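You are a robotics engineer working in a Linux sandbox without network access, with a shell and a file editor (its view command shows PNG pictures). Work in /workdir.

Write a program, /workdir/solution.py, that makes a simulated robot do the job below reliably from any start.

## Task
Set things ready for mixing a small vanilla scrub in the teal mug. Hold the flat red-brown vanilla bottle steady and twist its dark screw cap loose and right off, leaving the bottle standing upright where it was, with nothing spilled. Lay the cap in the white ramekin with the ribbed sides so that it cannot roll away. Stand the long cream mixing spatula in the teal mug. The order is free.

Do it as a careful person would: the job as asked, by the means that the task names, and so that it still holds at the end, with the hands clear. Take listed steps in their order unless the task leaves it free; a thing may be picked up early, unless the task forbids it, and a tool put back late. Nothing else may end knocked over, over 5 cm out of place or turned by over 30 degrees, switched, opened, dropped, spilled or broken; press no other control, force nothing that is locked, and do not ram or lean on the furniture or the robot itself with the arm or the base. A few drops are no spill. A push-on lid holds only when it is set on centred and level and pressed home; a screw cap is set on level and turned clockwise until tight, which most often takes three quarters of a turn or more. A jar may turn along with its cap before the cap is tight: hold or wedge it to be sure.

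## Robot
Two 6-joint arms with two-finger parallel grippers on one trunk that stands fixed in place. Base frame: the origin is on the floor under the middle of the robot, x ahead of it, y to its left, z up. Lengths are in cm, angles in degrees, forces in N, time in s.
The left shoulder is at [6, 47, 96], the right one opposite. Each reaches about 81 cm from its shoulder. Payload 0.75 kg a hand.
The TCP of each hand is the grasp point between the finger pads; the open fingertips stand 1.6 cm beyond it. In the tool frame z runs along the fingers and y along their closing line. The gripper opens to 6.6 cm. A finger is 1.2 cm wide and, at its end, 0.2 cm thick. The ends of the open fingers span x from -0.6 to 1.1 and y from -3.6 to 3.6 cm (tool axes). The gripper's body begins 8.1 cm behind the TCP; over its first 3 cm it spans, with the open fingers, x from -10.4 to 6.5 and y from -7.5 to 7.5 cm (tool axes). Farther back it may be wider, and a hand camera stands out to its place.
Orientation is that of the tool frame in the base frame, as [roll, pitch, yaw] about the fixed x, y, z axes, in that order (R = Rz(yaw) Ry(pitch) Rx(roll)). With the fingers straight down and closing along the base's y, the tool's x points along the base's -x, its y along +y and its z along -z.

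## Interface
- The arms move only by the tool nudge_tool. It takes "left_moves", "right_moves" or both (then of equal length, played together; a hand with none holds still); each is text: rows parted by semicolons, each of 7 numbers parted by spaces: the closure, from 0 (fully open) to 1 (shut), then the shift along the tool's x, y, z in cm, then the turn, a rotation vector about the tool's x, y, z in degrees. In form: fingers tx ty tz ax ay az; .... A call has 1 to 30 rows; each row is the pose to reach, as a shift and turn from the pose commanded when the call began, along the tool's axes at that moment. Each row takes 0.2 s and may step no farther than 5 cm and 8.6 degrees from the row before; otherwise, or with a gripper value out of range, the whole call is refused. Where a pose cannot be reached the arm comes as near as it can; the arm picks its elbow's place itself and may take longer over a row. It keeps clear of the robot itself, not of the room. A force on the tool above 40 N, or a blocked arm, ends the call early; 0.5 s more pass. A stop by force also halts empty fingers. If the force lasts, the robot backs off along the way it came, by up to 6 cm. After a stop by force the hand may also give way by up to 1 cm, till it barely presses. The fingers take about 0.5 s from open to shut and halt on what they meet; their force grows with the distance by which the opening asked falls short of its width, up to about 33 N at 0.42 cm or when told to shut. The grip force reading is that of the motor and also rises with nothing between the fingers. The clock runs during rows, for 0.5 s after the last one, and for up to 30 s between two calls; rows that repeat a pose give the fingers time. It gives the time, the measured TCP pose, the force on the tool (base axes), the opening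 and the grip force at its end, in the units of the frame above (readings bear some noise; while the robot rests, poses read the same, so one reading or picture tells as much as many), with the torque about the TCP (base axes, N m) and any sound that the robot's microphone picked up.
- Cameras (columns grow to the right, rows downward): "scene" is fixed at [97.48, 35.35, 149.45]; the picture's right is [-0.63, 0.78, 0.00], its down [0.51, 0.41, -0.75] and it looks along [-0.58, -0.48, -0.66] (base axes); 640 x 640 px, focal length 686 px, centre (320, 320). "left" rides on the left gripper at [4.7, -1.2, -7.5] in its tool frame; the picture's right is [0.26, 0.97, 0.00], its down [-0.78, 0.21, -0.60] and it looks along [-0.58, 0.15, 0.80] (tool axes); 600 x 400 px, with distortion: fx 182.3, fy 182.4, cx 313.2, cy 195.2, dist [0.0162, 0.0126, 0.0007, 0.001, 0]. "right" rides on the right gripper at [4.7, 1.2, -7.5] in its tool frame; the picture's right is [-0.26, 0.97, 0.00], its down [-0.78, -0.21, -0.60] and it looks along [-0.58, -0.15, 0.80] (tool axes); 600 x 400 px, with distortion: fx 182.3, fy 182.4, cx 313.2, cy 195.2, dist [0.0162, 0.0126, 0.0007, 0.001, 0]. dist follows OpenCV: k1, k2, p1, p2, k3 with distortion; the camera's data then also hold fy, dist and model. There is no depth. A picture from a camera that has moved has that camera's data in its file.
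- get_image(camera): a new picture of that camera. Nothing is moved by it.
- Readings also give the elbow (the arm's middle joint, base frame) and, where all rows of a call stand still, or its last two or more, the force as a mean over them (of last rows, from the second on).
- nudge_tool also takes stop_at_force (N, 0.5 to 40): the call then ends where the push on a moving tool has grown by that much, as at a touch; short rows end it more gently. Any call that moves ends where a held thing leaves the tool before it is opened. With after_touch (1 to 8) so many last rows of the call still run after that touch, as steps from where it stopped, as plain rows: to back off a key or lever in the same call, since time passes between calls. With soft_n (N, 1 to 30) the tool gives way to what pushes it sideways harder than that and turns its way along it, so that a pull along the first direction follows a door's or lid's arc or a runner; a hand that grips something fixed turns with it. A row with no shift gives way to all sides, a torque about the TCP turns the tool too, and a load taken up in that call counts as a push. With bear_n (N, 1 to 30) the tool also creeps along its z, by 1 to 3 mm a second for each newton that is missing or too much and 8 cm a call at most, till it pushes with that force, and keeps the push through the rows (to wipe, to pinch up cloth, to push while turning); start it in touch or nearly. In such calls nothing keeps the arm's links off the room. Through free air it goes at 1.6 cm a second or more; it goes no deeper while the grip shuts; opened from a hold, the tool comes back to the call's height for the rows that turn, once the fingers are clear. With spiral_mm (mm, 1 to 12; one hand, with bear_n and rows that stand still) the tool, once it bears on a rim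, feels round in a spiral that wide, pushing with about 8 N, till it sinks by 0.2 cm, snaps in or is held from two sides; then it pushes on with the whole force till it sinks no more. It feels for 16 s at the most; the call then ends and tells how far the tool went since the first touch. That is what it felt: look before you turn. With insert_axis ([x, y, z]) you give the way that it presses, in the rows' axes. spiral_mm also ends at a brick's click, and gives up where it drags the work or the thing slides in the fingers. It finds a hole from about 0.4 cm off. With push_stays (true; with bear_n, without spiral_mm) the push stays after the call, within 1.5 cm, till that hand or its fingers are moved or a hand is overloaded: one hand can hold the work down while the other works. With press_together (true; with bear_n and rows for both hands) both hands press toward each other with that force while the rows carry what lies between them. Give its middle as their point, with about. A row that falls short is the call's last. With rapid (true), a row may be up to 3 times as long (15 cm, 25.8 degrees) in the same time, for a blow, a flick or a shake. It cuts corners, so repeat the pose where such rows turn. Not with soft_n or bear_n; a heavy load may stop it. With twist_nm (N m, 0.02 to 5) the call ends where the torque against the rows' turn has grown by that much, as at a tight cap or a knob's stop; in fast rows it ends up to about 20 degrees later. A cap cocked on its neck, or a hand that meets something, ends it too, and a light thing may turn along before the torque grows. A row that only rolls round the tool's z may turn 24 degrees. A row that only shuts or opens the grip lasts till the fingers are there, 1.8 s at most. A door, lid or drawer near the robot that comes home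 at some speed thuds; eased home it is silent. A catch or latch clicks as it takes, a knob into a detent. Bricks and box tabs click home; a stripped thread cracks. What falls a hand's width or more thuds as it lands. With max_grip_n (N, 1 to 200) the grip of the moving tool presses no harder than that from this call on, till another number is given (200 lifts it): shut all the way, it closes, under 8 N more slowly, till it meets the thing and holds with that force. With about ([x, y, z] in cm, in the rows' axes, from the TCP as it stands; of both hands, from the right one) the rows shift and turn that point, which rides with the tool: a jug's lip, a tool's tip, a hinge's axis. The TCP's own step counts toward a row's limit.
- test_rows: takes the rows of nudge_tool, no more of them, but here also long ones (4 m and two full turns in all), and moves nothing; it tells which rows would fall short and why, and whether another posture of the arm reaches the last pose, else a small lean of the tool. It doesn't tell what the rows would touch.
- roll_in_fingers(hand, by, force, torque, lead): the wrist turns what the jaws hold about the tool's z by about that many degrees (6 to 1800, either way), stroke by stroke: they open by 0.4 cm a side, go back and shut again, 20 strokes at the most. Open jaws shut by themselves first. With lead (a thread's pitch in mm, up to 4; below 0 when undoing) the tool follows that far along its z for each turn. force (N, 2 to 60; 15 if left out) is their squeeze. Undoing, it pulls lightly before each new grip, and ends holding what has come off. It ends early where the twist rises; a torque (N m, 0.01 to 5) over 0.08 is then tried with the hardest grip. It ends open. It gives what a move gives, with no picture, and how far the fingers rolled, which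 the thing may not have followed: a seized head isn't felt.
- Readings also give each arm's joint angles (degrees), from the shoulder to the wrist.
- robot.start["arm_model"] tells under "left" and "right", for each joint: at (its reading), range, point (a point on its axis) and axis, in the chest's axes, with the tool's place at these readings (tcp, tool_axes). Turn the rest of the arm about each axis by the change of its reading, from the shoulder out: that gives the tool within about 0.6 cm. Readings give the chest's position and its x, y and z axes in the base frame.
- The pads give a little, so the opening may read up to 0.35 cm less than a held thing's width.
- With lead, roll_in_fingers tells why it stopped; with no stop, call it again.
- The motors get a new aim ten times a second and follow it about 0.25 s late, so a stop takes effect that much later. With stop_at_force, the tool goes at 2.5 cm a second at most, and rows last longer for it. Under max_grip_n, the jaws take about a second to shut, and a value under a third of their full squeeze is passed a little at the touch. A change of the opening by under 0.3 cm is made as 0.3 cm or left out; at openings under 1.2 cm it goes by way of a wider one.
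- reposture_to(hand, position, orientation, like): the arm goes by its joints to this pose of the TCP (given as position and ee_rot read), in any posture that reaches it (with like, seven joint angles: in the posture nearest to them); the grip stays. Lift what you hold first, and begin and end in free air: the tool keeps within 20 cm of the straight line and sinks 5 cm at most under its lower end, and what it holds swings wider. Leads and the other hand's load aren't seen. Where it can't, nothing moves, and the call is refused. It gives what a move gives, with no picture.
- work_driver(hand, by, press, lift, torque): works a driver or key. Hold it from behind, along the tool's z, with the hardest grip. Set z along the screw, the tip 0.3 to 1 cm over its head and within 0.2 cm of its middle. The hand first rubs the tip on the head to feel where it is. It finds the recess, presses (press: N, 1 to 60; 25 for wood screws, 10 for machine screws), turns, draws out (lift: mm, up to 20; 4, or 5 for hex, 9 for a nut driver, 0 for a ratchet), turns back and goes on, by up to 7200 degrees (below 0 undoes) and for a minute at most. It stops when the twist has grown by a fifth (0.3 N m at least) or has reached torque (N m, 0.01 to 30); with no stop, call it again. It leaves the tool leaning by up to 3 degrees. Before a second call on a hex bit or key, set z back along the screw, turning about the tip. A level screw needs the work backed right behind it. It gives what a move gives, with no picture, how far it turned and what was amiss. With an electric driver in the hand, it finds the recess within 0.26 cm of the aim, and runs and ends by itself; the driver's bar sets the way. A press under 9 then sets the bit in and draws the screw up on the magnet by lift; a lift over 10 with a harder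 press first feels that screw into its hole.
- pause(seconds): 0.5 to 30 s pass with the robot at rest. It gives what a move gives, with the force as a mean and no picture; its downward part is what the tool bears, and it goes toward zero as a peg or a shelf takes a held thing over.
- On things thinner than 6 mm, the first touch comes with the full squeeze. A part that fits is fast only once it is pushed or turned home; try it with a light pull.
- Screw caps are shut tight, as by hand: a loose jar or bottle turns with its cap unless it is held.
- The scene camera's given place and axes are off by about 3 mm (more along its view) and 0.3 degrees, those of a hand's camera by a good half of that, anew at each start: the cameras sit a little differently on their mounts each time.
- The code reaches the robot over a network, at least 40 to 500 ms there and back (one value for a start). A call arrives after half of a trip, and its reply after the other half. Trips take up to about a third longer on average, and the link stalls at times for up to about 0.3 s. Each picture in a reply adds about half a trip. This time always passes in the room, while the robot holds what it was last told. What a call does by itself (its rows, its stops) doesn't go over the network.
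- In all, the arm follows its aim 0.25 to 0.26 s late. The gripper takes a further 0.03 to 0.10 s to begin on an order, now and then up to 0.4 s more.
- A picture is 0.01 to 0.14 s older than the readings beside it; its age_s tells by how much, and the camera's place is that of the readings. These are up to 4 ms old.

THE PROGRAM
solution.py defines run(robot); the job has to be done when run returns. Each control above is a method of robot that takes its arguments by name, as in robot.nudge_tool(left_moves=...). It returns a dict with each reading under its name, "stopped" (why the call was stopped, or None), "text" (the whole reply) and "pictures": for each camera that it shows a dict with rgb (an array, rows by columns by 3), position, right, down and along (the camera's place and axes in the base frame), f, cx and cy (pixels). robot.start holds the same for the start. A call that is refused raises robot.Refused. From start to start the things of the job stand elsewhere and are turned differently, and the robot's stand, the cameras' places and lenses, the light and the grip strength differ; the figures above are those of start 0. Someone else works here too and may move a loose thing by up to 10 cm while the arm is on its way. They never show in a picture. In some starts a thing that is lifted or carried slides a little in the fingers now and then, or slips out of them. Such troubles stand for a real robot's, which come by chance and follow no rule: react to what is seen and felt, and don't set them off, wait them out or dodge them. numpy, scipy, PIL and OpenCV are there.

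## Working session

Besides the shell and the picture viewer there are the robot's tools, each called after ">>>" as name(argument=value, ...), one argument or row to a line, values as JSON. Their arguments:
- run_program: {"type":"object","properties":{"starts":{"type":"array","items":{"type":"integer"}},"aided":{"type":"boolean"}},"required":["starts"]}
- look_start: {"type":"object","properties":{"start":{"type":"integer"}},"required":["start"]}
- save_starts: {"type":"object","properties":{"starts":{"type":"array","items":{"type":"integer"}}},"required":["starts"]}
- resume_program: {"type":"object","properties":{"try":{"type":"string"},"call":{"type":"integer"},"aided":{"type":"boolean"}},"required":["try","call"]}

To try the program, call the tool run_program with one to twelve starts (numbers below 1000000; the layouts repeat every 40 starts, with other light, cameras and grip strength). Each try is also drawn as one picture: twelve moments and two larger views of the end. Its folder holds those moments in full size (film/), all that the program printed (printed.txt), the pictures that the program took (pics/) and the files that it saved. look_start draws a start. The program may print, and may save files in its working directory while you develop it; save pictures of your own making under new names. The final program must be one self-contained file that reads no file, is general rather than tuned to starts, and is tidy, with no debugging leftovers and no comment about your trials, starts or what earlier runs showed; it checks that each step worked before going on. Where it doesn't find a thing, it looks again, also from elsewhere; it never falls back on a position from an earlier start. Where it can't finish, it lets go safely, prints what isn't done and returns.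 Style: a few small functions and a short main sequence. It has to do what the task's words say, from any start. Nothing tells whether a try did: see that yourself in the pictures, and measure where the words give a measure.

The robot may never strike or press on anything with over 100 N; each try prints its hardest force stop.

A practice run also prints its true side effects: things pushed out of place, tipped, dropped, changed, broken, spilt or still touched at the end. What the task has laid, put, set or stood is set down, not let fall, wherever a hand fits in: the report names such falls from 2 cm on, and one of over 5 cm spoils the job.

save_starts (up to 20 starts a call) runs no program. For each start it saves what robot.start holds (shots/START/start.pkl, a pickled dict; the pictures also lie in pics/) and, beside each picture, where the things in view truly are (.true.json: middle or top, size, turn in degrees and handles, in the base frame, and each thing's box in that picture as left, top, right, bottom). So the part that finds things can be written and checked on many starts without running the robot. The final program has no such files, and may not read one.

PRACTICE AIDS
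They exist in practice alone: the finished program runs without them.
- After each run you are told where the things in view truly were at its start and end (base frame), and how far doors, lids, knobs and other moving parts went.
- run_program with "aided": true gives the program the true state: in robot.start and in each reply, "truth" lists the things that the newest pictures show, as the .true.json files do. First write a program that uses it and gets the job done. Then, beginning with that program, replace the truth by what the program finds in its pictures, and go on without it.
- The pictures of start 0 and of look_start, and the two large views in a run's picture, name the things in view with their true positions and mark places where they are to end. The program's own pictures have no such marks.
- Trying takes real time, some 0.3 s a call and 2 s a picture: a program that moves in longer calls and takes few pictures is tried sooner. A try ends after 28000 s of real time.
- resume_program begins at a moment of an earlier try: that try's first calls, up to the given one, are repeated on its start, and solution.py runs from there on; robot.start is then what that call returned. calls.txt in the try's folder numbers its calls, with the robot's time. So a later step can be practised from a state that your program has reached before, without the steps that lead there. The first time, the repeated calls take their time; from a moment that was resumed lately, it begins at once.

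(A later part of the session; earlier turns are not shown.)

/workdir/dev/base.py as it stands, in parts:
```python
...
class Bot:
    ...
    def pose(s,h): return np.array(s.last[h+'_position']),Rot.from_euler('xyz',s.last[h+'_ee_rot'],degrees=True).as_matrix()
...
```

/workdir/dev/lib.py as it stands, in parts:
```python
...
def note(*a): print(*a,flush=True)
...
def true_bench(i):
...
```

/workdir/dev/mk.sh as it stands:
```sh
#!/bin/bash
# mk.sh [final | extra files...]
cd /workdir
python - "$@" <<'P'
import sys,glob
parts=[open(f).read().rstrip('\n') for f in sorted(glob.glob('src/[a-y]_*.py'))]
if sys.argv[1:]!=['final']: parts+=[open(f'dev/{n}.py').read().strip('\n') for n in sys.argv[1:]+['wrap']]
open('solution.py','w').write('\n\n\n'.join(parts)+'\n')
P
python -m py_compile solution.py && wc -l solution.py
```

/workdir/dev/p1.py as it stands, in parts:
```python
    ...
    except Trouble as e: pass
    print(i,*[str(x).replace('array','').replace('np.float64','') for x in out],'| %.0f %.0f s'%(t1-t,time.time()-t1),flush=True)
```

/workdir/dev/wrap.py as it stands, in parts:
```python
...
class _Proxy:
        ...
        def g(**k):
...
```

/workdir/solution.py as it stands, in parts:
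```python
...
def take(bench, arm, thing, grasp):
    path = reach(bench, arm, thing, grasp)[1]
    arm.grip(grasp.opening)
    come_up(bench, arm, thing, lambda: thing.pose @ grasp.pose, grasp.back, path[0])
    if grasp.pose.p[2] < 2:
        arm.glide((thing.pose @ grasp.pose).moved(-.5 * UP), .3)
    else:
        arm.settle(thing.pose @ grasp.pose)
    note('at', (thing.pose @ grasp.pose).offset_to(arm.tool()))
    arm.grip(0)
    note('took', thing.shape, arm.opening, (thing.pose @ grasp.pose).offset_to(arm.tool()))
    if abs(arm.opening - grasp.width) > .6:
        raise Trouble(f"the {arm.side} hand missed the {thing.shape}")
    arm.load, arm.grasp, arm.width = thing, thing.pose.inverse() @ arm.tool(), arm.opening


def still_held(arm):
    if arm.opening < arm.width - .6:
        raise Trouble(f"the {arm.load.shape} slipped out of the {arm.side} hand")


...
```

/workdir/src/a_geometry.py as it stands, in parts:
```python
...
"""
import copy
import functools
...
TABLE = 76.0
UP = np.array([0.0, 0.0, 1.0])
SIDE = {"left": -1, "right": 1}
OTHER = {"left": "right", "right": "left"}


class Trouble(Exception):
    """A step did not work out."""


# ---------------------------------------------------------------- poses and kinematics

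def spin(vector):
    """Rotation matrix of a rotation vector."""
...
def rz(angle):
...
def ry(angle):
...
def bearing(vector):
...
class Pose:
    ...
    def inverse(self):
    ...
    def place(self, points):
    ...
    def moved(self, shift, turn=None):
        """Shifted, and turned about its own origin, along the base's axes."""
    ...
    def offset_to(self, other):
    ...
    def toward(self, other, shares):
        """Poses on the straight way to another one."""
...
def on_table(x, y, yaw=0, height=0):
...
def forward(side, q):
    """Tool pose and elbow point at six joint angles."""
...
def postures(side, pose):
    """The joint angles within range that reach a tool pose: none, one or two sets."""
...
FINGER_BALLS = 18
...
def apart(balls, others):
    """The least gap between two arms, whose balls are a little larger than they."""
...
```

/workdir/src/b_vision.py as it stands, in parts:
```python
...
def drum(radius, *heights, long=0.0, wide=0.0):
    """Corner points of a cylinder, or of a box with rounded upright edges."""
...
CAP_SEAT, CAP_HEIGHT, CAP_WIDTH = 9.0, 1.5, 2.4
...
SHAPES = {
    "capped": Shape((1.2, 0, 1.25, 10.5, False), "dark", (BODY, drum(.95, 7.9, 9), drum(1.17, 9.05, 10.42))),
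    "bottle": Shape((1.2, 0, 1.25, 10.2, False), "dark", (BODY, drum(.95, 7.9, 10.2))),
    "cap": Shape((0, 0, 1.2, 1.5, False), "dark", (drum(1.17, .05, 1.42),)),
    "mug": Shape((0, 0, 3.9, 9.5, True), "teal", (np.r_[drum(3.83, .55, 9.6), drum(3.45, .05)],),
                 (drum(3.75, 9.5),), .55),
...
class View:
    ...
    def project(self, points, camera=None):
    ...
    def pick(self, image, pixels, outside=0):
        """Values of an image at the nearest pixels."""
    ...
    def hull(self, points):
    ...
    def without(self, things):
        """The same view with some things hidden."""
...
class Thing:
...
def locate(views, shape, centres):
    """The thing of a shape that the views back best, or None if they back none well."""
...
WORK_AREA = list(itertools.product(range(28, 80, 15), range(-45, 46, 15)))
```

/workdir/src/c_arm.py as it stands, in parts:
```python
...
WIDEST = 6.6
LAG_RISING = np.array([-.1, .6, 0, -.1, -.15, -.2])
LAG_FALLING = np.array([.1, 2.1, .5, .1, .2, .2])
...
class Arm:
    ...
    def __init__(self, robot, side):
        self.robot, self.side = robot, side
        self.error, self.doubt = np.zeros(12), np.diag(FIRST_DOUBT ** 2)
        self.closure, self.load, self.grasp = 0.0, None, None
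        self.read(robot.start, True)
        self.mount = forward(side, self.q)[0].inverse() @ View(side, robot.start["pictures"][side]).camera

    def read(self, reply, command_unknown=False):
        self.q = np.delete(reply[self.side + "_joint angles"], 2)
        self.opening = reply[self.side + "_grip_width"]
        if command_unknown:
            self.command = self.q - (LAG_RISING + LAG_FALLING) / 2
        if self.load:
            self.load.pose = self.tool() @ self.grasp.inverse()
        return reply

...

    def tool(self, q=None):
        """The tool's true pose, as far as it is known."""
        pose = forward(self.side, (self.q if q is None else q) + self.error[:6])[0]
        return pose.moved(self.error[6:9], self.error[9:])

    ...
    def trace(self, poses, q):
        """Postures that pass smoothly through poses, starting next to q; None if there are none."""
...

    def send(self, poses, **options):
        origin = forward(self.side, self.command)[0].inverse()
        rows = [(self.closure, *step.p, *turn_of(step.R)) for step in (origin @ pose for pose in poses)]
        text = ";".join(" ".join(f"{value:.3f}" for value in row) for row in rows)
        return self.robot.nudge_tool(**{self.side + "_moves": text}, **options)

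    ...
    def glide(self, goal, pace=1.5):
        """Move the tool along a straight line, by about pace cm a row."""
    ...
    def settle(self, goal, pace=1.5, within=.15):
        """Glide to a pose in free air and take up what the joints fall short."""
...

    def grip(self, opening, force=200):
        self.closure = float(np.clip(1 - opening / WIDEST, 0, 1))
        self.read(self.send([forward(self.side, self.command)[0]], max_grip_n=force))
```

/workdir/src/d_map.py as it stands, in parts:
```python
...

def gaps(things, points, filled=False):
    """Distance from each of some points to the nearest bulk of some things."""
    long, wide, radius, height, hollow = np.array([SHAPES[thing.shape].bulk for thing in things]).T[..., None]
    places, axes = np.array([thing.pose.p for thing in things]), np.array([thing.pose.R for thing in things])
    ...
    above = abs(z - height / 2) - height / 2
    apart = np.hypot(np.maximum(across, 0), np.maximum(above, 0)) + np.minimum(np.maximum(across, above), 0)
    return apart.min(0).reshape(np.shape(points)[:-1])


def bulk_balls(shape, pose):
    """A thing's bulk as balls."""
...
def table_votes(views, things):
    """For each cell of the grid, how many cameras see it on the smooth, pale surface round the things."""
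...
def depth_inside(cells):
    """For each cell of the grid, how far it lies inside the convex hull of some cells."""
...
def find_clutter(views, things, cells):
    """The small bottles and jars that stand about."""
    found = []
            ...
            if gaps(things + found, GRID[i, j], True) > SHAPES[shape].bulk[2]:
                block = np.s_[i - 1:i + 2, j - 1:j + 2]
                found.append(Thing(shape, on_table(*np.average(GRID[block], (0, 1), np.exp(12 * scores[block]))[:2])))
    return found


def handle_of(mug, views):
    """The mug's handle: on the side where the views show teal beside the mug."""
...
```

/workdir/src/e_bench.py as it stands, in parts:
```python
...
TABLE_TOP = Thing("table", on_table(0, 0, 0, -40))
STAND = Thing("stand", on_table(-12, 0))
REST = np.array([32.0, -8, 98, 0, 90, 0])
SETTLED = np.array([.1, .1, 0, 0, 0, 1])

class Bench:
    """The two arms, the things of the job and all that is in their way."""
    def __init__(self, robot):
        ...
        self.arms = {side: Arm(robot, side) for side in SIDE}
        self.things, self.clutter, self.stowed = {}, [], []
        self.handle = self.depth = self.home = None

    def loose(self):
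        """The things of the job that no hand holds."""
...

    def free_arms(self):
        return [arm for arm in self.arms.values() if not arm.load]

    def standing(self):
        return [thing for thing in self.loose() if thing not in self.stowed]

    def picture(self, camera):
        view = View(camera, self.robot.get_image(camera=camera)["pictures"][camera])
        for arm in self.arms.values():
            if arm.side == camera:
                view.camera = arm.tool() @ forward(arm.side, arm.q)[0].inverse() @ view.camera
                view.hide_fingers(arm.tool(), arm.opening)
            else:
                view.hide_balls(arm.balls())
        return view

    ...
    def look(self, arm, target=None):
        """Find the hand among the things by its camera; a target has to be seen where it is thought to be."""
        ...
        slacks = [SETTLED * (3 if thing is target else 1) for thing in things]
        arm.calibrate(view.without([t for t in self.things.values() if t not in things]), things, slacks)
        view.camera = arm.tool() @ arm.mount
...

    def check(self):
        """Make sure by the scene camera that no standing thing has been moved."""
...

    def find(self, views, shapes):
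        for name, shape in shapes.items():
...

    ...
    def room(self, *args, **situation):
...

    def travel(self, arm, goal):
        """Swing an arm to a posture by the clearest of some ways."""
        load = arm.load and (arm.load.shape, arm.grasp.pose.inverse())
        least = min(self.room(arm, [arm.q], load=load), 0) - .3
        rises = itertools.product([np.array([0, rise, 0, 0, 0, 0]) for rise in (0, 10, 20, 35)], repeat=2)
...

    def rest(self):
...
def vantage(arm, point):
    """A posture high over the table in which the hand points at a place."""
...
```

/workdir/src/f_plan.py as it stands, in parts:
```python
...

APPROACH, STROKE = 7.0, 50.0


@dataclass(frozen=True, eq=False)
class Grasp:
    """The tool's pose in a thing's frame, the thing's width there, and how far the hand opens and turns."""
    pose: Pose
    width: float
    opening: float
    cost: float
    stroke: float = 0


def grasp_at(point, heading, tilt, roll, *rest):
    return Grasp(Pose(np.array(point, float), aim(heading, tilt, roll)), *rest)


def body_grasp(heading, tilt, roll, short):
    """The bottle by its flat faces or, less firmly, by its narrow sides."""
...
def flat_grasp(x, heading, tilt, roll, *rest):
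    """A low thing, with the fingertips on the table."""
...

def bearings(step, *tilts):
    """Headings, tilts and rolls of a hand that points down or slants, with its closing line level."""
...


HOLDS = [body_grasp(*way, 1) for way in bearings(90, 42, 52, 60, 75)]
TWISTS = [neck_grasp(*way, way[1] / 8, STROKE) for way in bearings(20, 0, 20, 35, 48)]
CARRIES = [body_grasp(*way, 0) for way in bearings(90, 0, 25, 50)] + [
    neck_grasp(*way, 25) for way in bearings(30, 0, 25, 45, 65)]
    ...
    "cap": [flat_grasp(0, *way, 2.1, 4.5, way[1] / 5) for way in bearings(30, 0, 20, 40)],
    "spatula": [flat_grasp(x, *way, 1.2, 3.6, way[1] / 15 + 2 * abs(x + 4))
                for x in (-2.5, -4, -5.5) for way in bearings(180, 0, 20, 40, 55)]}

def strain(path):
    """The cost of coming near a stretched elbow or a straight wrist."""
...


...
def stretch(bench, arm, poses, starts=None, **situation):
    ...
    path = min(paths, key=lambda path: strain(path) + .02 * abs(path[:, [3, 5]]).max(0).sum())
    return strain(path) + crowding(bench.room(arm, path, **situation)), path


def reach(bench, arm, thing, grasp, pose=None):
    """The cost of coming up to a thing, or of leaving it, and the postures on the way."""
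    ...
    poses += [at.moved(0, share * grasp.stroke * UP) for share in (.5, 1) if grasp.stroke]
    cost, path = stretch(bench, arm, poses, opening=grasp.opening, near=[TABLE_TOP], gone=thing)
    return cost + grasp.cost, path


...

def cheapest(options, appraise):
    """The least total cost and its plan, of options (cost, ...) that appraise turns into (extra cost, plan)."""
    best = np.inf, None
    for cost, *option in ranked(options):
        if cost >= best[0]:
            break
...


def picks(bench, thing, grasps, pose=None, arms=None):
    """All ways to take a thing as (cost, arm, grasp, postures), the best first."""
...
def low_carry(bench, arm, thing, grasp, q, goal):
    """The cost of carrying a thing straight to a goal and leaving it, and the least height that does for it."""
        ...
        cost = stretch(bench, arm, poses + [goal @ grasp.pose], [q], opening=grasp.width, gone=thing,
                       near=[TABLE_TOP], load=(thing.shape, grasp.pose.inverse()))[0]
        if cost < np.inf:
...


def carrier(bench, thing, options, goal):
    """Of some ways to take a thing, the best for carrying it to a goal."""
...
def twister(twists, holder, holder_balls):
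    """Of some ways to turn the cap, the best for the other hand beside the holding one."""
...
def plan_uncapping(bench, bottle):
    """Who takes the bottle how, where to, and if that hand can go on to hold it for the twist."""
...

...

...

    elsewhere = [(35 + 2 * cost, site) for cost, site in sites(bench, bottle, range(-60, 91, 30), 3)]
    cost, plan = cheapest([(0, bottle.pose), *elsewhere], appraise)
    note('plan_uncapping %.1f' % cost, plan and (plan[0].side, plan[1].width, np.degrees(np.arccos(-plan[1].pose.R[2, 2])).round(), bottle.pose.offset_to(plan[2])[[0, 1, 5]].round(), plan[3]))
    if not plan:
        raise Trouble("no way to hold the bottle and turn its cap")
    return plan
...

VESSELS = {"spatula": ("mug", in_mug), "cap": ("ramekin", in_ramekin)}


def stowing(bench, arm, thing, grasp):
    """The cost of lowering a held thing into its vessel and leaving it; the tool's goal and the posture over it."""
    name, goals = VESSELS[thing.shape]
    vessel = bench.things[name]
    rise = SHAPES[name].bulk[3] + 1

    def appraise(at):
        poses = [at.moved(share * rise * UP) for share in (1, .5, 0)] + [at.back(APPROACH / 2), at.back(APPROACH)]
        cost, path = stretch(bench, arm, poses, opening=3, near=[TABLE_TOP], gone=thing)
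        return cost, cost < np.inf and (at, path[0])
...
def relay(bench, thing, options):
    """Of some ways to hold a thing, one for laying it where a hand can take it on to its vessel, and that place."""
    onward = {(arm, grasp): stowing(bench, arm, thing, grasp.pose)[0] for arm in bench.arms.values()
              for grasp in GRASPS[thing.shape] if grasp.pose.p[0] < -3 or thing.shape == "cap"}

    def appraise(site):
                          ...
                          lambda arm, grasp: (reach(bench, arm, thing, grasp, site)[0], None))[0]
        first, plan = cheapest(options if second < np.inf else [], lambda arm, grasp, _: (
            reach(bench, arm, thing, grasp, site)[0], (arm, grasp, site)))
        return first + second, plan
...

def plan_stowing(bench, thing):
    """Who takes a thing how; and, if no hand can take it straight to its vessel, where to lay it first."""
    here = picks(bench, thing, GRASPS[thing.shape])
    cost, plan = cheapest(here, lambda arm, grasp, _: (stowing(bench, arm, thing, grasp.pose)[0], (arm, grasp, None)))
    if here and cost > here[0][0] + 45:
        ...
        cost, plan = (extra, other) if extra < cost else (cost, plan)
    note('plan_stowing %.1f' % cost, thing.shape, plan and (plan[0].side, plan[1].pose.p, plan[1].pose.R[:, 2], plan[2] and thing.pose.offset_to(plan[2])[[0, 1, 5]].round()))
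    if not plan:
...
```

View /workdir/dev/z.png

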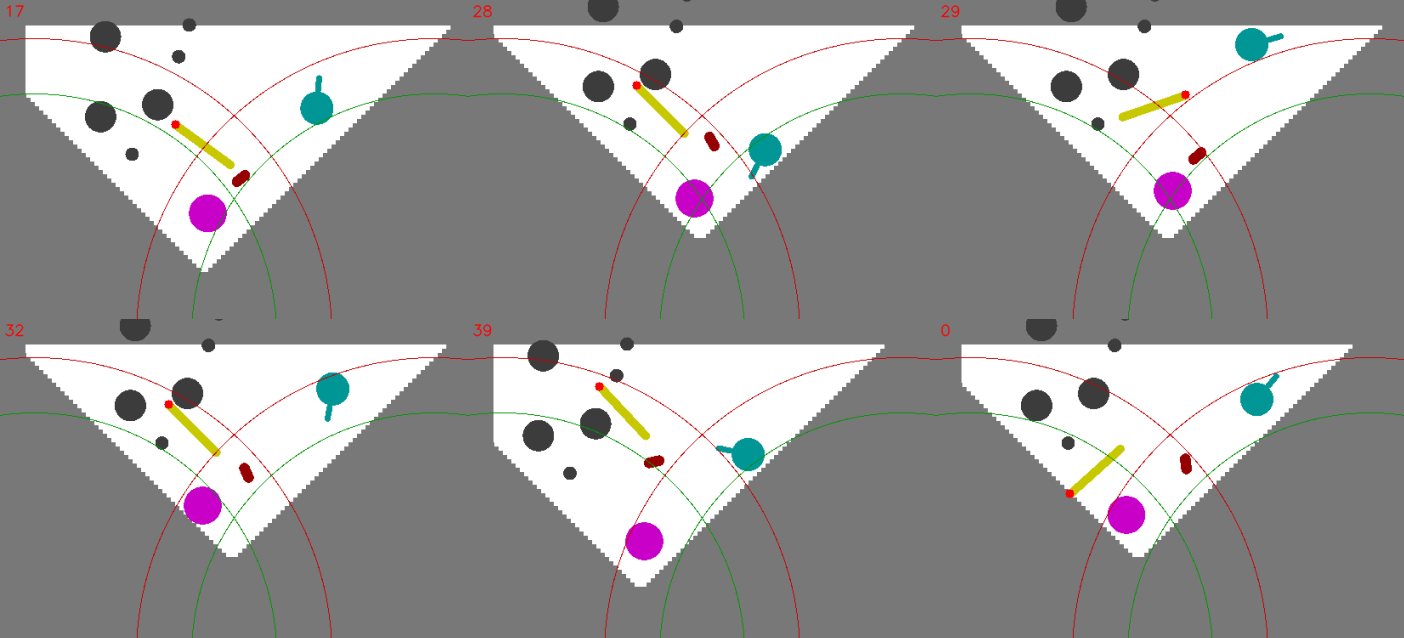

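```bash
cd /workdir; python - <<'E'
def sub(f,a,b,new):
    s=open(f).read();i=s.index(a);j=s.index(b,i) if b else len(s)
    open(f,'w').write(s[:i]+new+s[j:])
def rep(f,a,b):
    s=open(f).read();assert a in s,(f,a);open(f,'w').write(s.replace(a,b))

# arm: both arms read every reply
f='src/c_arm.py'
rep(f,'''        self.closure, self.load, self.grasp = 0.0, None, None
        self.read(robot.start, True)
''','''        self.closure, self.load, self.grasp, self.partner = 0.0, None, None, None
        self.read(robot.start)
        self.command = self.q - (LAG_RISING + LAG_FALLING) / 2
''')
sub(f,"    def read(self","    def tool(self",'''    def read(self, reply):
        self.q = np.delete(reply[self.side + "_joint angles"], 2)
        self.opening = reply[self.side + "_grip_width"]
        if self.load:
            self.load.pose = self.tool() @ self.grasp.pose.inverse()

    def heed(self, command, reply):
        self.read(reply)
        self.partner.read(reply)
        self.command = self.q - (LAG_RISING + LAG_FALLING) / 2 if reply["stopped"] else command
        if reply["stopped"]:
            raise Stopped(f"the {self.side} arm was stopped: {reply['stopped']}")

''')
sub(f,"    def grip(self",None,'''    def grip(self, opening):
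        self.closure = float(np.clip(1 - opening / WIDEST, 0, 1))
        self.heed(self.command, self.send([forward(self.side, self.command)[0]]))
''')
rep(f,"    def send(self, poses, **options):","    def send(self, poses):")
rep(f,'''_moves": text}, **options)''','''_moves": text})''')
rep('src/a_geometry.py','''    """A step did not work out."""
''','''    """A step did not work out."""


class Stopped(Trouble):
    """A move ended early."""
''')
rep('src/a_geometry.py','''OTHER = {"left": "right", "right": "left"}\n''','')

f='src/d_map.py'
rep(f,'''def gaps(things, points, filled=False):
    """Distance from each of some points to the nearest bulk of some things."""''','''def gaps(things, points, filled=False, leeway=0):
    """Distance from each of some points to the nearest bulk of some things, plus each thing's leeway."""''')
rep(f,"    return apart.min(0).reshape(np.shape(points)[:-1])","    return (distance + np.reshape(leeway, (-1, 1))).min(0).reshape(np.shape(points)[:-1])")
rep(f,"    apart = np.hypot(","    distance = np.hypot(")
s=open(f).read()+'''

# ---------------------------------------------------------------- things in the fingers and in their vessels

def streak(view, lines):
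    """For lines of points: how many pixels of them a view shows cream, less how many it shows otherwise."""
    cream = cv2.blur(cv2.dilate(view.cues["cream"].clip(0, 3) / 3, np.ones((3, 3))), (3, 3))
    robot = cv2.GaussianBlur(view.rgb / view.white, (0, 0), 1).max(2) < .28
    pixels = view.project(lines)
    lengths = np.linalg.norm(np.gradient(pixels, axis=-2), axis=-1)
    return (view.pick(np.where(robot & (cream < .5), 0, 2 * cream - 1), pixels) * lengths).sum(-1)


def hanging(views, spatula, pinch):
    """The pose of the spatula as it is held: it may have swung or slid in the fingers that pinch it at a point."""
    x = (spatula.pose.inverse().place(pinch))[0]
    changes = list(itertools.product(range(-126, 127, 6), range(-28, 29, 7), (-1.5, 0, 1.5)))
    poses = [spatula.pose @ Pose(np.array([x, 0, 0]), ry(pitch) @ rz(yaw)) @ Pose(np.array([slide - x, 0, 0]), np.eye(3))
             for pitch, yaw, slide in changes]
    lines = np.array([pose.place(np.linspace((-8.4, 0, .2), (8.4, 0, .2), 40)) for pose in poses])
    scores = sum(streak(view, lines) for view in views) - np.abs(changes) @ [.15, .3, 4]
    note('hanging', changes[scores.argmax()], '%.0f' % scores.max(), [int(streak(view, lines[scores.argmax()])) for view in views])
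    return poses[scores.argmax()]


def spatula_in(views, mug):
    """The spatula, if the views show its handle standing out of the mug."""
    poses = []
    for heading, lean in itertools.product(range(0, 360, 6), (15, 22, 30, 38)):
        axes = rz(heading) @ ry(90 + lean)
        poses.append(Pose(mug.pose.p + rz(heading) @ [3.4, 0, 9.6] + (8.5 / axes[2, 0] + 8.7) * -axes[:, 0], axes))
    lines = np.array([pose.place(np.linspace((-8.4, 0, .2), (-3, 0, .2), 20)) for pose in poses])
    scores = sum(streak(view, lines) for view in views)
    note('spatula_in', scores.argmax() // 4 * 6, scores.argmax() % 4, [int(streak(view, lines[scores.argmax()])) for view in views])
    return Thing("spatula", poses[scores.argmax()]) if scores.max() > 25 else None


def cap_in(views, ramekin):
    """The cap, if some view shows a dark patch of its size inside the ramekin."""
    for view in views:
        inside = np.zeros_like(view.hidden)
        cv2.fillConvexPoly(inside, view.hull(ramekin.pose.place(drum(3.5, 4.4))).astype(np.int32), 1)
        dark = (view.cues["dark"] > -.35 / .12) & (inside > view.hidden)
        area = dark.sum() * (np.linalg.norm(ramekin.pose.p - view.camera.p) / view.focal[0]) ** 2
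        note('cap_in', view.name, '%.1f' % area, '%.2f' % ((inside > view.hidden).sum() / (inside.sum() + 1)))
        if 1.2 < area < 14:
            return Thing("cap", ramekin.pose.moved(.8 * UP))
    return None
'''
open(f,'w').write(s)

f='src/e_bench.py'
rep(f,'''        self.things, self.clutter, self.stowed = {}, [], []
        self.handle = self.depth = self.home = None
''','''        self.arms["left"].partner, self.arms["right"].partner = self.arms["right"], self.arms["left"]
        self.shapes = {"mug": "mug", "bottle": "capped", "ramekin": "ramekin", "spatula": "spatula"}
        self.things, self.stowed, self.clutter = {}, {}, []
        self.handle = self.depth = self.home = None
''')
sub(f,"    def loose(self)","    def picture(self",'''    def free_arms(self):
        return [arm for arm in self.arms.values() if not arm.load]

    def carrying(self, thing):
        return next((arm for arm in self.arms.values() if arm.load is thing), None)

    def standing(self):
        """The things of the job that are on the table."""
        return [thing for name, thing in self.things.items() if name not in self.stowed and not self.carrying(thing)]

    def obstacles(self):
        things = (*self.standing(), *self.stowed.values(), *self.clutter, self.handle, STAND, TABLE_TOP)
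        return [thing for thing in things if thing]

''')
sub(f,"    def find(self","    def travel(self",'''    def find(self, views):
        """Look for the things whose place is not known: in their vessels first, then on the table."""
        for name, shape in self.shapes.items():
            if name not in self.things and not self.find_stowed(views, name):
                known = list(self.things.values())
                if thing := locate([view.without(known) for view in views], shape, WORK_AREA):
                    self.things[name] = thing

    def find_stowed(self, views, name):
        vessel = self.things.get(VESSELS.get(name))
        thing = name in self.tried and vessel and (spatula_in if name == "spatula" else cap_in)(views, vessel)
        if thing:
            self.things[name] = self.stowed[name] = thing
        return thing

    def survey(self, spread):
        """Find the things, the clutter and the table's edge with the scene camera and the free hands' cameras."""
        self.rest()
        self.things, self.stowed = {name: t for name, t in self.things.items() if self.carrying(t)}, {}
        views = [self.picture("scene")]
        self.find(views)
        middle = np.mean([thing.pose.p for thing in self.standing()] or [on_table(50, 0).p], 0)
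        for arm in self.free_arms():
            for shift in np.array([(-4, 0, 0), (4, 9, 0), (4, -9, 0)]):
                self.travel(arm, vantage(arm, middle + spread * shift))
                views.append(self.look(arm))
            self.travel(arm, REST)
        self.find(views)
        if missing := [name for name in self.shapes if name not in self.things]:
            raise Trouble(f"cannot find the {' or the '.join(missing)}")
        self.handle, things = handle_of(self.things["mug"], views), self.standing()
        if len(self.free_arms()) == 2:
            votes = table_votes(views, things)
            self.depth = depth_inside(votes >= 2)
            self.clutter = find_clutter(views, things + [self.handle], depth_inside(votes >= 1) > 2)

    def rooms(self, arm, path, opening=None, load=None, leeway=(), gone=None):
        """The least gap round an arm in each posture of a path.

        A load is (shape, pose in the tool). It and the fingers have a leeway toward some things.
        A thing that is gone does not count.
        """
        balls = arm.balls(path, opening).reshape(len(path), -1, 4)
        hand, body = balls[:, :FINGER_BALLS], balls[:, FINGER_BALLS:]
        if load:
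            hand = np.concatenate([hand, [bulk_balls(load[0], arm.tool(q) @ load[1]) for q in path]], 1)
        things, partner = [thing for thing in self.obstacles() if thing is not gone], arm.partner.balls()
        leeway = [dict(leeway).get(thing, 0) for thing in things]
        return np.min([(gaps(things, body[..., :3]) - body[..., 3]).min(1),
                       (gaps(things, hand[..., :3], leeway=leeway) - hand[..., 3]).min(1),
                       [apart(own, partner) for own in balls]], 0)

''')
rep(f,"min(self.room(arm, [arm.q], load=load), 0) - .3","min(*self.rooms(arm, [arm.q], load=load), 0) - .3")
rep(f,"self.things, self.stowed, self.clutter = {}, {}, []","self.things, self.stowed, self.clutter, self.tried = {}, {}, [], set()")
rep(f,'''SETTLED = ''','''VESSELS = {"spatula": "mug", "cap": "ramekin"}
SETTLED = ''')
rep(f,"view.without([t for t in self.things.values() if t not in things])","view.without(self.stowed.values())")

f='src/f_plan.py'
rep(f,"bench.room(arm, path, **situation))","bench.rooms(arm, path, **situation).min())")
rep(f,"near=[TABLE_TOP], gone=thing)\n    return cost + grasp.cost, path","leeway=ON_TABLE, gone=thing,\n                         load=grasp.square and (thing.shape, grasp.square.pose.inverse()))\n    return cost + grasp.cost, path")
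rep(f,"near=[TABLE_TOP], load=(thing.shape","leeway=ON_TABLE, load=(thing.shape")
rep(f,"opening=3, near=[TABLE_TOP], gone=thing)","opening=2.8, leeway={**ON_TABLE, vessel: .8}, gone=thing)")
rep(f,"APPROACH, STROKE = 7.0, 50.0\n","APPROACH, STROKE = 7.0, 50.0\nON_TABLE = {TABLE_TOP: 9}\n")
sub(f,'''    """The tool's pose in a thing's frame, the thing's width''',"def grasp_at",'''    """The tool's pose in a thing's frame, the thing's width there, and how far the hand opens and turns.

    A grasp that meets the thing askew turns it, as the fingers shut, into a square one.
    """
    pose: Pose
    width: float
    opening: float
    cost: float
    stroke: float = 0
    square: "Grasp" = None


''')
sub(f,'''    "spatula": [flat_grasp''',"def strain",'''    "spatula": [spatula_grasp(x, *way, skew) for x in (-1, -2.5, -4, -5.5, -7) for way in bearings(180, 0, 20, 40, 55)
                for skew in (0, -18, 18, -35, 35) if way[1] > 20 or not skew]}


''')
rep(f,"def bearings(",'''def spatula_grasp(x, heading, tilt, roll, skew):
    square = flat_grasp(x, heading, tilt, roll, 1.2, 3.6, tilt / 15 + 2 * abs(x + 4))
    return flat_grasp(x, heading + skew, tilt, roll, 1.2, 4.4, square.cost + abs(skew), 0, square) if skew else square


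def bearings(''')
rep(f,'''VESSELS = {"spatula": ("mug", in_mug), "cap": ("ramekin", in_ramekin)}


''','')
rep(f,'''    name, goals = VESSELS[thing.shape]
    vessel = bench.things[name]
    rise = SHAPES[name].bulk[3] + 1
''','''    vessel, goals = bench.things[VESSELS[thing.shape]], in_mug if thing.shape == "spatula" else in_ramekin
    rise = SHAPES[vessel.shape].bulk[3] + 1
''')
rep(f,'''if grasp.pose.p[0] < -3 or thing.shape == "cap"}''','''if grasp.cost < 8}''')
rep(f,"reach(bench, arm, thing, grasp, site)[0], (arm, grasp, site)))","reach(bench, arm, thing, grasp.square or grasp, site)[0], (arm, grasp, site)))")
rep(f,"lambda arm, grasp, _: (stowing(bench, arm, thing, grasp.pose)[0], (arm, grasp, None)))","lambda arm, grasp, _: (\n        stowing(bench, arm, thing, (grasp.square or grasp).pose)[0], (arm, grasp, None)))")
rep(f,"elsewhere = [(35 + 2 * cost, site)","elsewhere = [(35 + 3 * cost, site)")
rep(f,"cheapest([(0, bottle.pose), *elsewhere], appraise)","cheapest([(0, bottle.pose), *elsewhere], appraise, 30)")
rep(f,'''def cheapest(options, appraise):
    """The least total cost and its plan, of options (cost, ...) that appraise turns into (extra cost, plan)."""''','''def cheapest(options, appraise, usual=0):
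    """The least total cost and its plan, of options (cost, ...) that appraise turns into (extra cost, plan).

    Options that could only win with less than the usual extra cost are passed over.
    """''')
rep(f,"        if cost >= best[0]:","        if cost + usual >= best[0]:")
rep(f,"plan and (plan[0].side, plan[1].pose.p, plan[1].pose.R[:, 2], plan[2]","plan and (plan[0].side, plan[1].pose.p[0].round(), np.degrees(np.arccos(-plan[1].pose.R[2, 2])).round(), bool(plan[1].square), plan[2]")
E
cat > src/g_steps.py <<'E'
# ---------------------------------------------------------------- handling things

def take(bench, arm, thing, grasp):
    """Shut the fingers on a thing, having looked on the way that it is still there."""
    arm.grip(grasp.opening)
    bench.travel(arm, reach(bench, arm, thing, grasp)[1][0])
    bench.check()
    flat = grasp.pose.p[2] < 2.5
    for back, within in ((APPROACH / 2, .4), (.5 * flat, .15)):
        bench.look(arm, thing)
        arm.settle((thing.pose @ grasp.pose).back(back), within=within)
    bench.look(arm, thing)
    if flat:
        arm.glide((thing.pose @ grasp.pose).moved(-.5 * UP), .3)
    else:
        arm.settle(thing.pose @ grasp.pose)
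    note('at', (thing.pose @ grasp.pose).offset_to(arm.tool()))
    arm.grip(0)
    note('took', thing.shape, arm.opening, (thing.pose @ grasp.pose).offset_to(arm.tool()))
    if abs(arm.opening - grasp.width) > .75:
        raise Trouble(f"the {arm.side} hand missed the {thing.shape}")
    arm.load, arm.grasp = thing, replace(grasp.square or grasp, width=arm.opening)


def still_held(arm):
    if arm.opening < min(arm.grasp.width - .6, 1):
        raise Trouble(f"the {arm.load.shape} slipped out of the {arm.side} hand")


def lift(arm, height, pace=1.5):
    """Raise a hand by up to some height, as far as its arm reaches."""
    for rise in np.arange(height, .9, -1.5):
        if arm.trace(arm.tool().toward(arm.tool().moved(rise * UP), (.5, 1)), arm.q):
            return arm.glide(arm.tool().moved(rise * UP), pace)


def set_down(arm, goal):
    """Lower what a hand holds onto the table; the fingers stay shut."""
    arm.settle((goal @ arm.grasp.pose).moved(1.2 * UP), 1, within=.25)
    arm.glide((goal @ arm.grasp.pose).moved(-.3 * UP), .3)
    note('set', goal.offset_to(arm.load.pose), arm.opening)
    still_held(arm)
    arm.load.pose = on_table(*arm.load.pose.p[:2], bearing(arm.load.pose.R[:, 0]))
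    arm.load = None


def let_go(arm, opening):
    arm.load = None
    arm.grip(opening)
    arm.glide(arm.tool().back(APPROACH).moved(.3 * UP))


def carry_low(bench, arm, goal):
    """Move the upright bottle to another place, close over the table."""
    height = low_carry(bench, arm, arm.load, arm.grasp, arm.q, goal)[1]
    if not height:
        raise Trouble("no clear way to carry the bottle")
    arm.settle(arm.tool().moved(height * UP), .5, within=.4)
    still_held(arm)
    arm.glide((goal @ arm.grasp.pose).moved(height * UP), .8)
    still_held(arm)
    set_down(arm, goal)


def swung(bench, arm):
    """Check on a held thing, and tell if it now hangs otherwise in the fingers than was thought."""
    still_held(arm)
    if arm.load.shape != "spatula":
        return False
    before = arm.load.pose
    arm.load.pose = hanging([bench.picture("scene"), bench.picture(arm.side)], arm.load, arm.tool().back(-1.4).p)
    arm.grasp = replace(arm.grasp, pose=arm.load.pose.inverse() @ arm.tool())
    return np.linalg.norm((arm.load.pose.place([8, 0, 0]) - before.place([8, 0, 0]))[:2]) > 2


def lay_aside(bench, arm, site):
    """Carry a flat thing over the others and lay it on the table."""
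    path = reach(bench, arm, arm.load, arm.grasp, site)[1]
    bench.travel(arm, arm.postures((site @ arm.grasp.pose).moved(3 * UP), path[-1])[0])
    if not swung(bench, arm):
        set_down(arm, site)
        let_go(arm, arm.grasp.opening)
        bench.rest()


def stow(bench, arm, at, over):
    """Carry a held thing over its vessel and, if it still hangs as planned, lower it in and leave it."""
    name = arm.load.shape
    vessel = bench.things[VESSELS[name]]
    inside = (vessel.pose.inverse() @ at) @ arm.grasp.pose.inverse()
    bench.travel(arm, over)
    bench.check()
    bench.look(arm, vessel)
    if swung(bench, arm):
        return
    at = at.moved((vessel.pose @ inside).place([8 * (name == "spatula"), 0, 0])
                  - (at @ arm.grasp.pose.inverse()).place([8 * (name == "spatula"), 0, 0]))
    arm.settle(at.moved((SHAPES[vessel.shape].bulk[3] + .5) * UP), within=.3)
    arm.settle(at.moved(2 * UP), 1, within=.25)
    arm.glide(at, .4)
    note('stow', at.offset_to(arm.tool()))
    bench.picture(arm.side);bench.picture('scene')
    still_held(arm)
    bench.tried.add(name)
    let_go(arm, arm.grasp.width + (1.6 if name == "spatula" else .6))
    arm.grip(WIDEST)
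    del bench.things[name]
    if not bench.find_stowed([bench.picture(arm.side), bench.picture("scene")], name):
        raise Trouble(f"the {name} is not seen in the {vessel.shape}")
    bench.travel(arm, REST)


def put_in(bench, name):
    """Bring a thing into its vessel, by way of the table and the other hand if need be."""
    for _ in range(6):
        if name in bench.stowed:
            return
        thing, site = bench.things[name], None
        arm = bench.carrying(thing)
        if not arm:
            arm, grasp, site = plan_stowing(bench, thing)
            take(bench, arm, thing, grasp)
            lift(arm, 12)
            site = None if swung(bench, arm) else site
        plan = not site and stowing(bench, arm, thing, arm.grasp.pose)[1]
        if plan:
            stow(bench, arm, *plan)
        elif site := site or (relay(bench, thing, [(0, arm, arm.grasp, None)])[1] or [None])[-1]:
            lay_aside(bench, arm, site)
        else:
            break
    raise Trouble(f"no way to bring the {name} to the {VESSELS[name]}")


# ---------------------------------------------------------------- the bottle

def hold_bottle(bench, bottle):
    """Take hold of the bottle where it stands or, if the hands cannot both work there, close by."""
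    for _ in range(3):
        holder, grasp, site, ready = plan_uncapping(bench, bottle)
        stays = site is bottle.pose
        take(bench, holder, bottle, grasp)
        bench.home = bench.home or bottle.pose
        if not stays:
            carry_low(bench, holder, site)
        holder.load = None
        if ready:
            return holder
        let_go(holder, grasp.opening)
        bench.rest()
    raise Trouble("no way to hold the bottle and turn its cap")


def gives_way(arm):
    """Pull lightly at the cap, and tell if it parts from the bottle in the other hand."""
    start, before = arm.tool(), arm.tool().p[2] - arm.partner.tool().p[2]
    with contextlib.suppress(Stopped):
        arm.glide(start.moved(.9 * UP), .3)
    parted = arm.tool().p[2] - arm.partner.tool().p[2] - before
    note('pull %.2f' % parted, arm.tool().p - start.p, arm.opening)
    if parted < .5:
        arm.glide(start, .4)
    return parted >= .5


def twist_off(bench, arm, bottle, grasp):
    """Turn the cap stroke by stroke till it comes away in the fingers."""
    for stroke in range(24):
        start = Pose(bottle.pose.p + (grasp.pose.p[2] + min(.04 * stroke, .4)) * UP, grasp.pose.R)
        arm.settle(start, 2.5, within=.2)
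        arm.grip(0)
        note('stroke', stroke, arm.opening, start.offset_to(arm.tool()))
        if abs(arm.opening - grasp.width) > .35:
            raise Trouble(f"the {arm.side} hand missed the cap")
        arm.glide(arm.tool().moved(0, STROKE * UP), 2.5)
        note('turned', start.offset_to(arm.tool()), (bottle.pose @ arm.partner.grasp.pose).offset_to(arm.partner.tool()))
        if gives_way(arm):
            return
        arm.grip(3.8)
    raise Trouble("the cap does not come off")


def uncap(bench):
    bottle = bench.things["bottle"]
    if bottle.shape != "capped":
        return
    holder = hold_bottle(bench, bottle)
    twists = picks(bench, bottle, TWISTS, on_table(*bottle.pose.p[:2]), [holder.partner])
    plan = twister(twists, holder, holder.balls())[1]
    if not plan:
        raise Trouble("no way to turn the cap")
    arm, grasp, path = plan
    arm.grip(grasp.opening)
    bench.travel(arm, path[0])
    for back in (APPROACH / 2, 1.5):
        bench.look(arm)
        arm.settle((on_table(*bottle.pose.p[:2]) @ grasp.pose).back(back), within=.3)
    bench.look(arm)
    twist_off(bench, arm, bottle, grasp)
    cap = Thing("cap", Pose(arm.tool().p - (grasp.pose.p[2] - CAP_SEAT) * UP, np.eye(3)))
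    arm.load, arm.grasp = cap, replace(grasp, pose=cap.pose.inverse() @ arm.tool(), stroke=0)
    bench.things["cap"], bench.shapes["cap"], bench.shapes["bottle"], bottle.shape = cap, "cap", "bottle", "bottle"
    lift(arm, 3, .5)
    bench.picture('scene'); bench.picture(holder.side); bench.picture(arm.side)
    still_held(arm)
    if not stowing(bench, arm, cap, arm.grasp.pose)[0] < 40:
        bench.travel(arm, REST)
        put_back(bench)


def put_back(bench):
    """Leave the bottle standing where it was found."""
    bottle = bench.things["bottle"]
    away = np.linalg.norm(bottle.pose.offset_to(bench.home) / [1, 1, 1, 10, 10, 10]) > 1.5
    for arm in bench.free_arms():
        if arm.closure == 1:
            if away and low_carry(bench, arm, bottle, arm.grasp, arm.q, bench.home)[1]:
                arm.load, away = bottle, False
                carry_low(bench, arm, bench.home)
            let_go(arm, arm.grasp.opening)
    bench.rest()
    if away:
        plan = carrier(bench, bottle, picks(bench, bottle, CARRIES + HOLDS), bench.home)[1]
        if not plan:
            raise Trouble("no way to put the bottle back")
        arm, grasp = plan
        take(bench, arm, bottle, grasp)
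        carry_low(bench, arm, bench.home)
        let_go(arm, grasp.opening)
        bench.rest()


# ---------------------------------------------------------------- the job

def back_off(bench):
    """After a trouble: free the hands of all but a safely held cap or spatula, and raise them."""
    for arm in sorted(bench.arms.values(), key=lambda arm: -arm.tool().p[2]):
        with contextlib.suppress(Trouble, bench.robot.Refused):
            if arm.load and arm.opening < .6:
                bench.things = {name: thing for name, thing in bench.things.items() if thing is not arm.load}
                arm.load = None
            if arm.load and arm.load.shape in VESSELS:
                lift(arm, 6)
            elif arm.tool().p[2] < TABLE + 20:
                if arm.load:
                    set_down(arm, on_table(*arm.load.pose.p[:2], bearing(arm.load.pose.R[:, 0])))
                let_go(arm, max(arm.opening + 1.5, 3.6))
            if not arm.load:
                arm.grip(WIDEST)


def run(robot):
    bench = Bench(robot)
    for attempt in range(ATTEMPTS):
        try:
            bench.survey(spread=1 + attempt % 3 / 2)
            put_in(bench, "spatula")
            uncap(bench)
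            put_in(bench, "cap")
            put_back(bench)
            bench.check()
            return print("Done.")
        except (Trouble, robot.Refused) as trouble:
            print(f"Trouble: {trouble}")
            note('TROUBLE', trouble)
            back_off(bench)
    print("Not done")


ATTEMPTS = 3
E
sed -i 's/^import copy$/import contextlib\nimport copy/' src/a_geometry.py
cat > dev/e7.py <<'E'
def run(robot):
    bench = Bench(robot); bench.survey(1)
    sp = bench.things['spatula']
    def tr(tag, arm):
        o = robot.get_image(camera='scene')
        t = [t for t in o['truth'] if t['name'] == 'mixing spatula']
        note(tag, t and {k: t[0][k] for k in t[0] if k not in ('name', 'box')}, 'believed', sp.pose.p, '%.0f' % bearing(sp.pose.R[:, 0]), sp.pose.R[2, 0], arm.opening)
    for tilt, skew in ((40, 0), (55, 0), (40, 18), (40, 35), (55, 35), (20, 0)):
        gs = [spatula_grasp(x, h, tilt, r, k * skew) for x in (-2.5, -4, -5.5) for h in (0, 180) for r in (0, 180) for k in (-1, 1)]
        ways = picks(bench, sp, gs)
        if not ways: note('none', tilt, skew); continue
        _, arm, grasp, _ = ways[0]; site = sp.pose
        note('TRY', tilt, skew, arm.side, grasp.pose.p, grasp.pose.R[:, 2], grasp.pose.R[:, 0])
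        try:
            take(bench, arm, sp, grasp); tr('closed', arm)
            lift(arm, 9); tr('lifted', arm); g = arm.grasp; swung(bench, arm); tr('seen', arm); arm.grasp = g
            site = site if skew and reach(bench, arm, sp, g, site)[0] < 99 else on_table(*sp.pose.p[:2], bearing(sp.pose.R[:, 0]))
            arm.glide((site @ g.pose).moved(3 * UP)); set_down(arm, site); let_go(arm, 3.6)
        except Trouble as e: note('TROUBLE', e); back_off(bench)
        bench.rest(); del bench.things['spatula']; bench.find([bench.picture('scene')]); sp = bench.things['spatula']
E
bash dev/mk.sh e7; cd dev; sed -i 's/; *cap=Thing.*//' p1.py; export OMP_NUM_THREADS=1 OPENBLAS_NUM_THREADS=1; cat > p2.py <<'E'
from lib import *
for i in map(int,sys.argv[1:]):
    b=true_bench(i);t=time.time();print(i,end=' ')
    try: plan_stowing(b,b.things['spatula'])
    except Trouble: pass
E
(timeout 500 python p2.py $(seq 0 19) > pa.txt 2>&1 & timeout 500 python p2.py $(seq 20 39) > pb.txt 2>&1; wait); cat pa.txt pb.txt | sed 's/plan_stowing//;s/spatula//;s/np.float64//g;s/array//;s/  */ /g' | paste - -
```

```text
1499 solution.py
0 119.3 ('left', (-4.0), (0.0), False, ([ 3., -8., -90.]))	1 8.4 ('left', (-4.0), (0.0), False, None)
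2 13.4 ('left', (-3.0), (20.0), False, None)	3 55.5 ('left', (-5.0), (20.0), False, ([-6., -0., 30.]))
4 41.1 ('left', (-3.0), (40.0), False, ([-9., -2., 0.]))	5 41.3 ('right', (-5.0), (40.0), True, None)
6 29.1 ('left', (-4.0), (0.0), False, None)	7 65.3 ('left', (-3.0), (0.0), False, None)
8 4.7 ('left', (-4.0), (0.0), False, None)	9 11.2 ('left', (-6.0), (20.0), False, None)
10 31.1 ('right', (-5.0), (20.0), False, None)	11 8.9 ('left', (-8.0), (20.0), False, None)
12 22.5 ('right', (-5.0), (40.0), True, None)	13 29.0 ('left', (-3.0), (20.0), False, None)
14 66.3 ('left', (-0.0), (20.0), False, ([ -3., -1., -30.]))	15 49.6 ('left', (-4.0), (0.0), False, ([-11., -16., 0.]))
16 4.1 ('right', (-5.0), (20.0), False, None)	17 64.8 ('left', (-3.0), (40.0), True, ([ 1., -2., 30.]))
18 13.9 ('left', (-7.0), (0.0), False, None)	19 6.7 ('left', (-5.0), (20.0), False, None)
20 8.8 ('left', (-7.0), (40.0), False, None)	21 15.4 ('left', (-5.0), (20.0), False, None)
22 79.1 ('left', (-0.0), (20.0), False, ([ -2., -7., -30.]))	23 55.5 ('left', (-3.0), (20.0), False, ([ -8., 4., -150.]))
24 34.9 ('left', (-5.0), (20.0), False, None)	25 96.8 ('left', (-2.0), (40.0), False, ([-24., 8., -60.]))
26 53.4 ('left', (-5.0), (20.0), False, ([ 2., -13., 0.]))	27 4.0 ('left', (-5.0), (40.0), False, None)
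28 inf None	29 inf None
30 11.0 ('right', (-8.0), (40.0), False, None)	31 71.0 ('left', (-0.0), (20.0), False, ([ -9., -11., -60.]))
32 inf None	33 82.4 ('left', (-4.0), (0.0), False, None)
34 29.8 ('right', (-8.0), (40.0), False, None)	35 6.5 ('right', (-5.0), (40.0), False, None)
36 2.9 ('left', (-4.0), (0.0), False, None)	37 15.2 ('left', (-8.0), (40.0), False, None)
38 40.3 ('left', (-6.0), (0.0), False, None)	39 inf None
```

>>> run_program(
  starts=[36],
  aided=true,
)

```text
start 36: the program ran to its end; ended at 20 s after 17 calls; force stops 0; side effects: none; picture: runs/015_start36/film.png
truly, at the start (base frame, cm): vanilla extract bottle middle [43.7, 2.9, 81.1], turned -84.0 degrees; vanilla cap middle [43.7, 2.9, 85.8], turned -84.0 degrees; table ramekin top [31.4, 20.0, 76.8], turned 91.0 degrees; mixing spatula middle [44.0, 17.5, 76.2], turned -69.0 degrees; mug middle [33.1, -7.3, 80.7], turned -149.0 degrees; ramekin middle [31.4, 20.0, 78.3], turned 91.0 degrees; lid middle [51.5, 17.5, 83.4], turned -70.0 degrees; lid middle [60.0, -6.5, 83.4], turned -105.0 degrees; gift jar lid middle [55.5, 5.0, 81.1], turned -90.0 degrees; eucalyptus oil bottle middle [51.5, 17.5, 80.0], turned -70.0 degrees; tea tree oil bottle middle [60.0, -6.5, 80.0], turned -105.0 degrees; lid middle [63.5, -13.5, 83.4], turned -80.0 degrees; small gift jar middle [55.5, 5.0, 78.8], turned -90.0 degrees; lavender oil bottle middle [63.5, -13.5, 80.0], turned -80.0 degrees; gift jar lid middle [63.0, 16.5, 81.1], turned -50.0 degrees; metal screw band middle [58.5, -30.2, 76.8], turned -60.0 degrees
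truly, at the end (base frame, cm): vanilla extract bottle middle [43.7, 2.9, 81.1], turned -84.0 degrees; vanilla cap middle [43.7, 2.9, 85.8], turned -84.0 degrees; table ramekin top [31.4, 20.0, 76.8], turned 91.0 degrees; mixing spatula middle [44.0, 17.5, 76.2], turned -69.0 degrees; mug middle [33.1, -7.3, 80.7], turned -149.0 degrees; ramekin middle [31.4, 20.0, 78.3], turned 91.0 degrees; lid middle [51.5, 17.5, 83.4], turned -70.0 degrees; eucalyptus oil bottle middle [51.5, 17.5, 80.0], turned -70.0 degrees; metal screw band middle [58.5, -30.2, 76.8], turned -60.0 degrees; flat metal lid middle [58.5, -30.2, 76.1], turned -76.0 degrees; honey bottle middle [61.6, -40.9, 78.8], turned -66.0 degrees; lid middle [63.5, -13.5, 83.4], turned -80.0 degrees; gift jar lid middle [63.0, 16.5, 81.1], turned -50.0 degrees; gift jar lid middle [55.5, 5.0, 81.1], turned -90.0 degrees; lid middle [60.0, -6.5, 83.4], turned -105.0 degrees; quilted glass jar middle [61.1, -49.9, 81.1], turned -90.0 degrees
nd.append(Thing(shape, on_table(*np.average(GRID[block], (0, 1), np.exp(12 * scores[block]))[:2])))
                                        ~~~~~~~~~~^^^^^^^^^^^^^^^^^^^^^^^^^^^^^^^^^^^^^^^^^^^^^^^^^
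    raise ZeroDivisionError(
        "Weights sum to zero, can't be normalized")
ZeroDivisionError: Weights sum to zero, can't be normalized
```

```bash
cd /workdir; grep -v -E "check|look" runs/015_start36/notes.txt | cut -c1-260
```

```text
[17] Traceback (most recent call last):
  File "solution.py", line 1477, in run
    try: _run(_P)
         ~~~~^^^^
  File "solution.py", line 1428, in run
    bench = Bench(robot); bench.survey(1)
                          ~~~~~~~~~~~~^^^
  File "solution.py", line 854, in survey
    self.clutter = find_clutter(views, things + [self.handle], depth_inside(votes >= 1) > 2)
                   ~~~~~~~~~~~~^^^^^^^^^^^^^^^^^^^^^^^^^^^^^^^^^^^^^^^^^^^^^^^^^^^^^^^^^^^^^
  File "solution.py", line 677, in find_clutter
    found.append(Thing(shape, on_table(*np.average(GRID[block], (0, 1), np.exp(12 * scores[block]))[:2])))
                                        ~~~~~~~~~~^^^^^^^^^^^^^^^^^^^^^^^^^^^^^^^^^^^^^^^^^^^^^^^^^
    raise ZeroDivisionError(
        "Weights sum to zero, can't be normalized")
ZeroDivisionError: Weights sum to zero, can't be normalized

[17] cpu 8
```

```bash
cd /workdir; sed -i 's/block = np.s_\[i - 1:i + 2, j - 1:j + 2\]/block = np.s_[max(i - 1, 0):i + 2, max(j - 1, 0):j + 2]/' src/d_map.py; grep -n "max(i - 1" src/d_map.py; bash dev/mk.sh e7
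```

```text
70:                block = np.s_[max(i - 1, 0):i + 2, max(j - 1, 0):j + 2]
1499 solution.py
```

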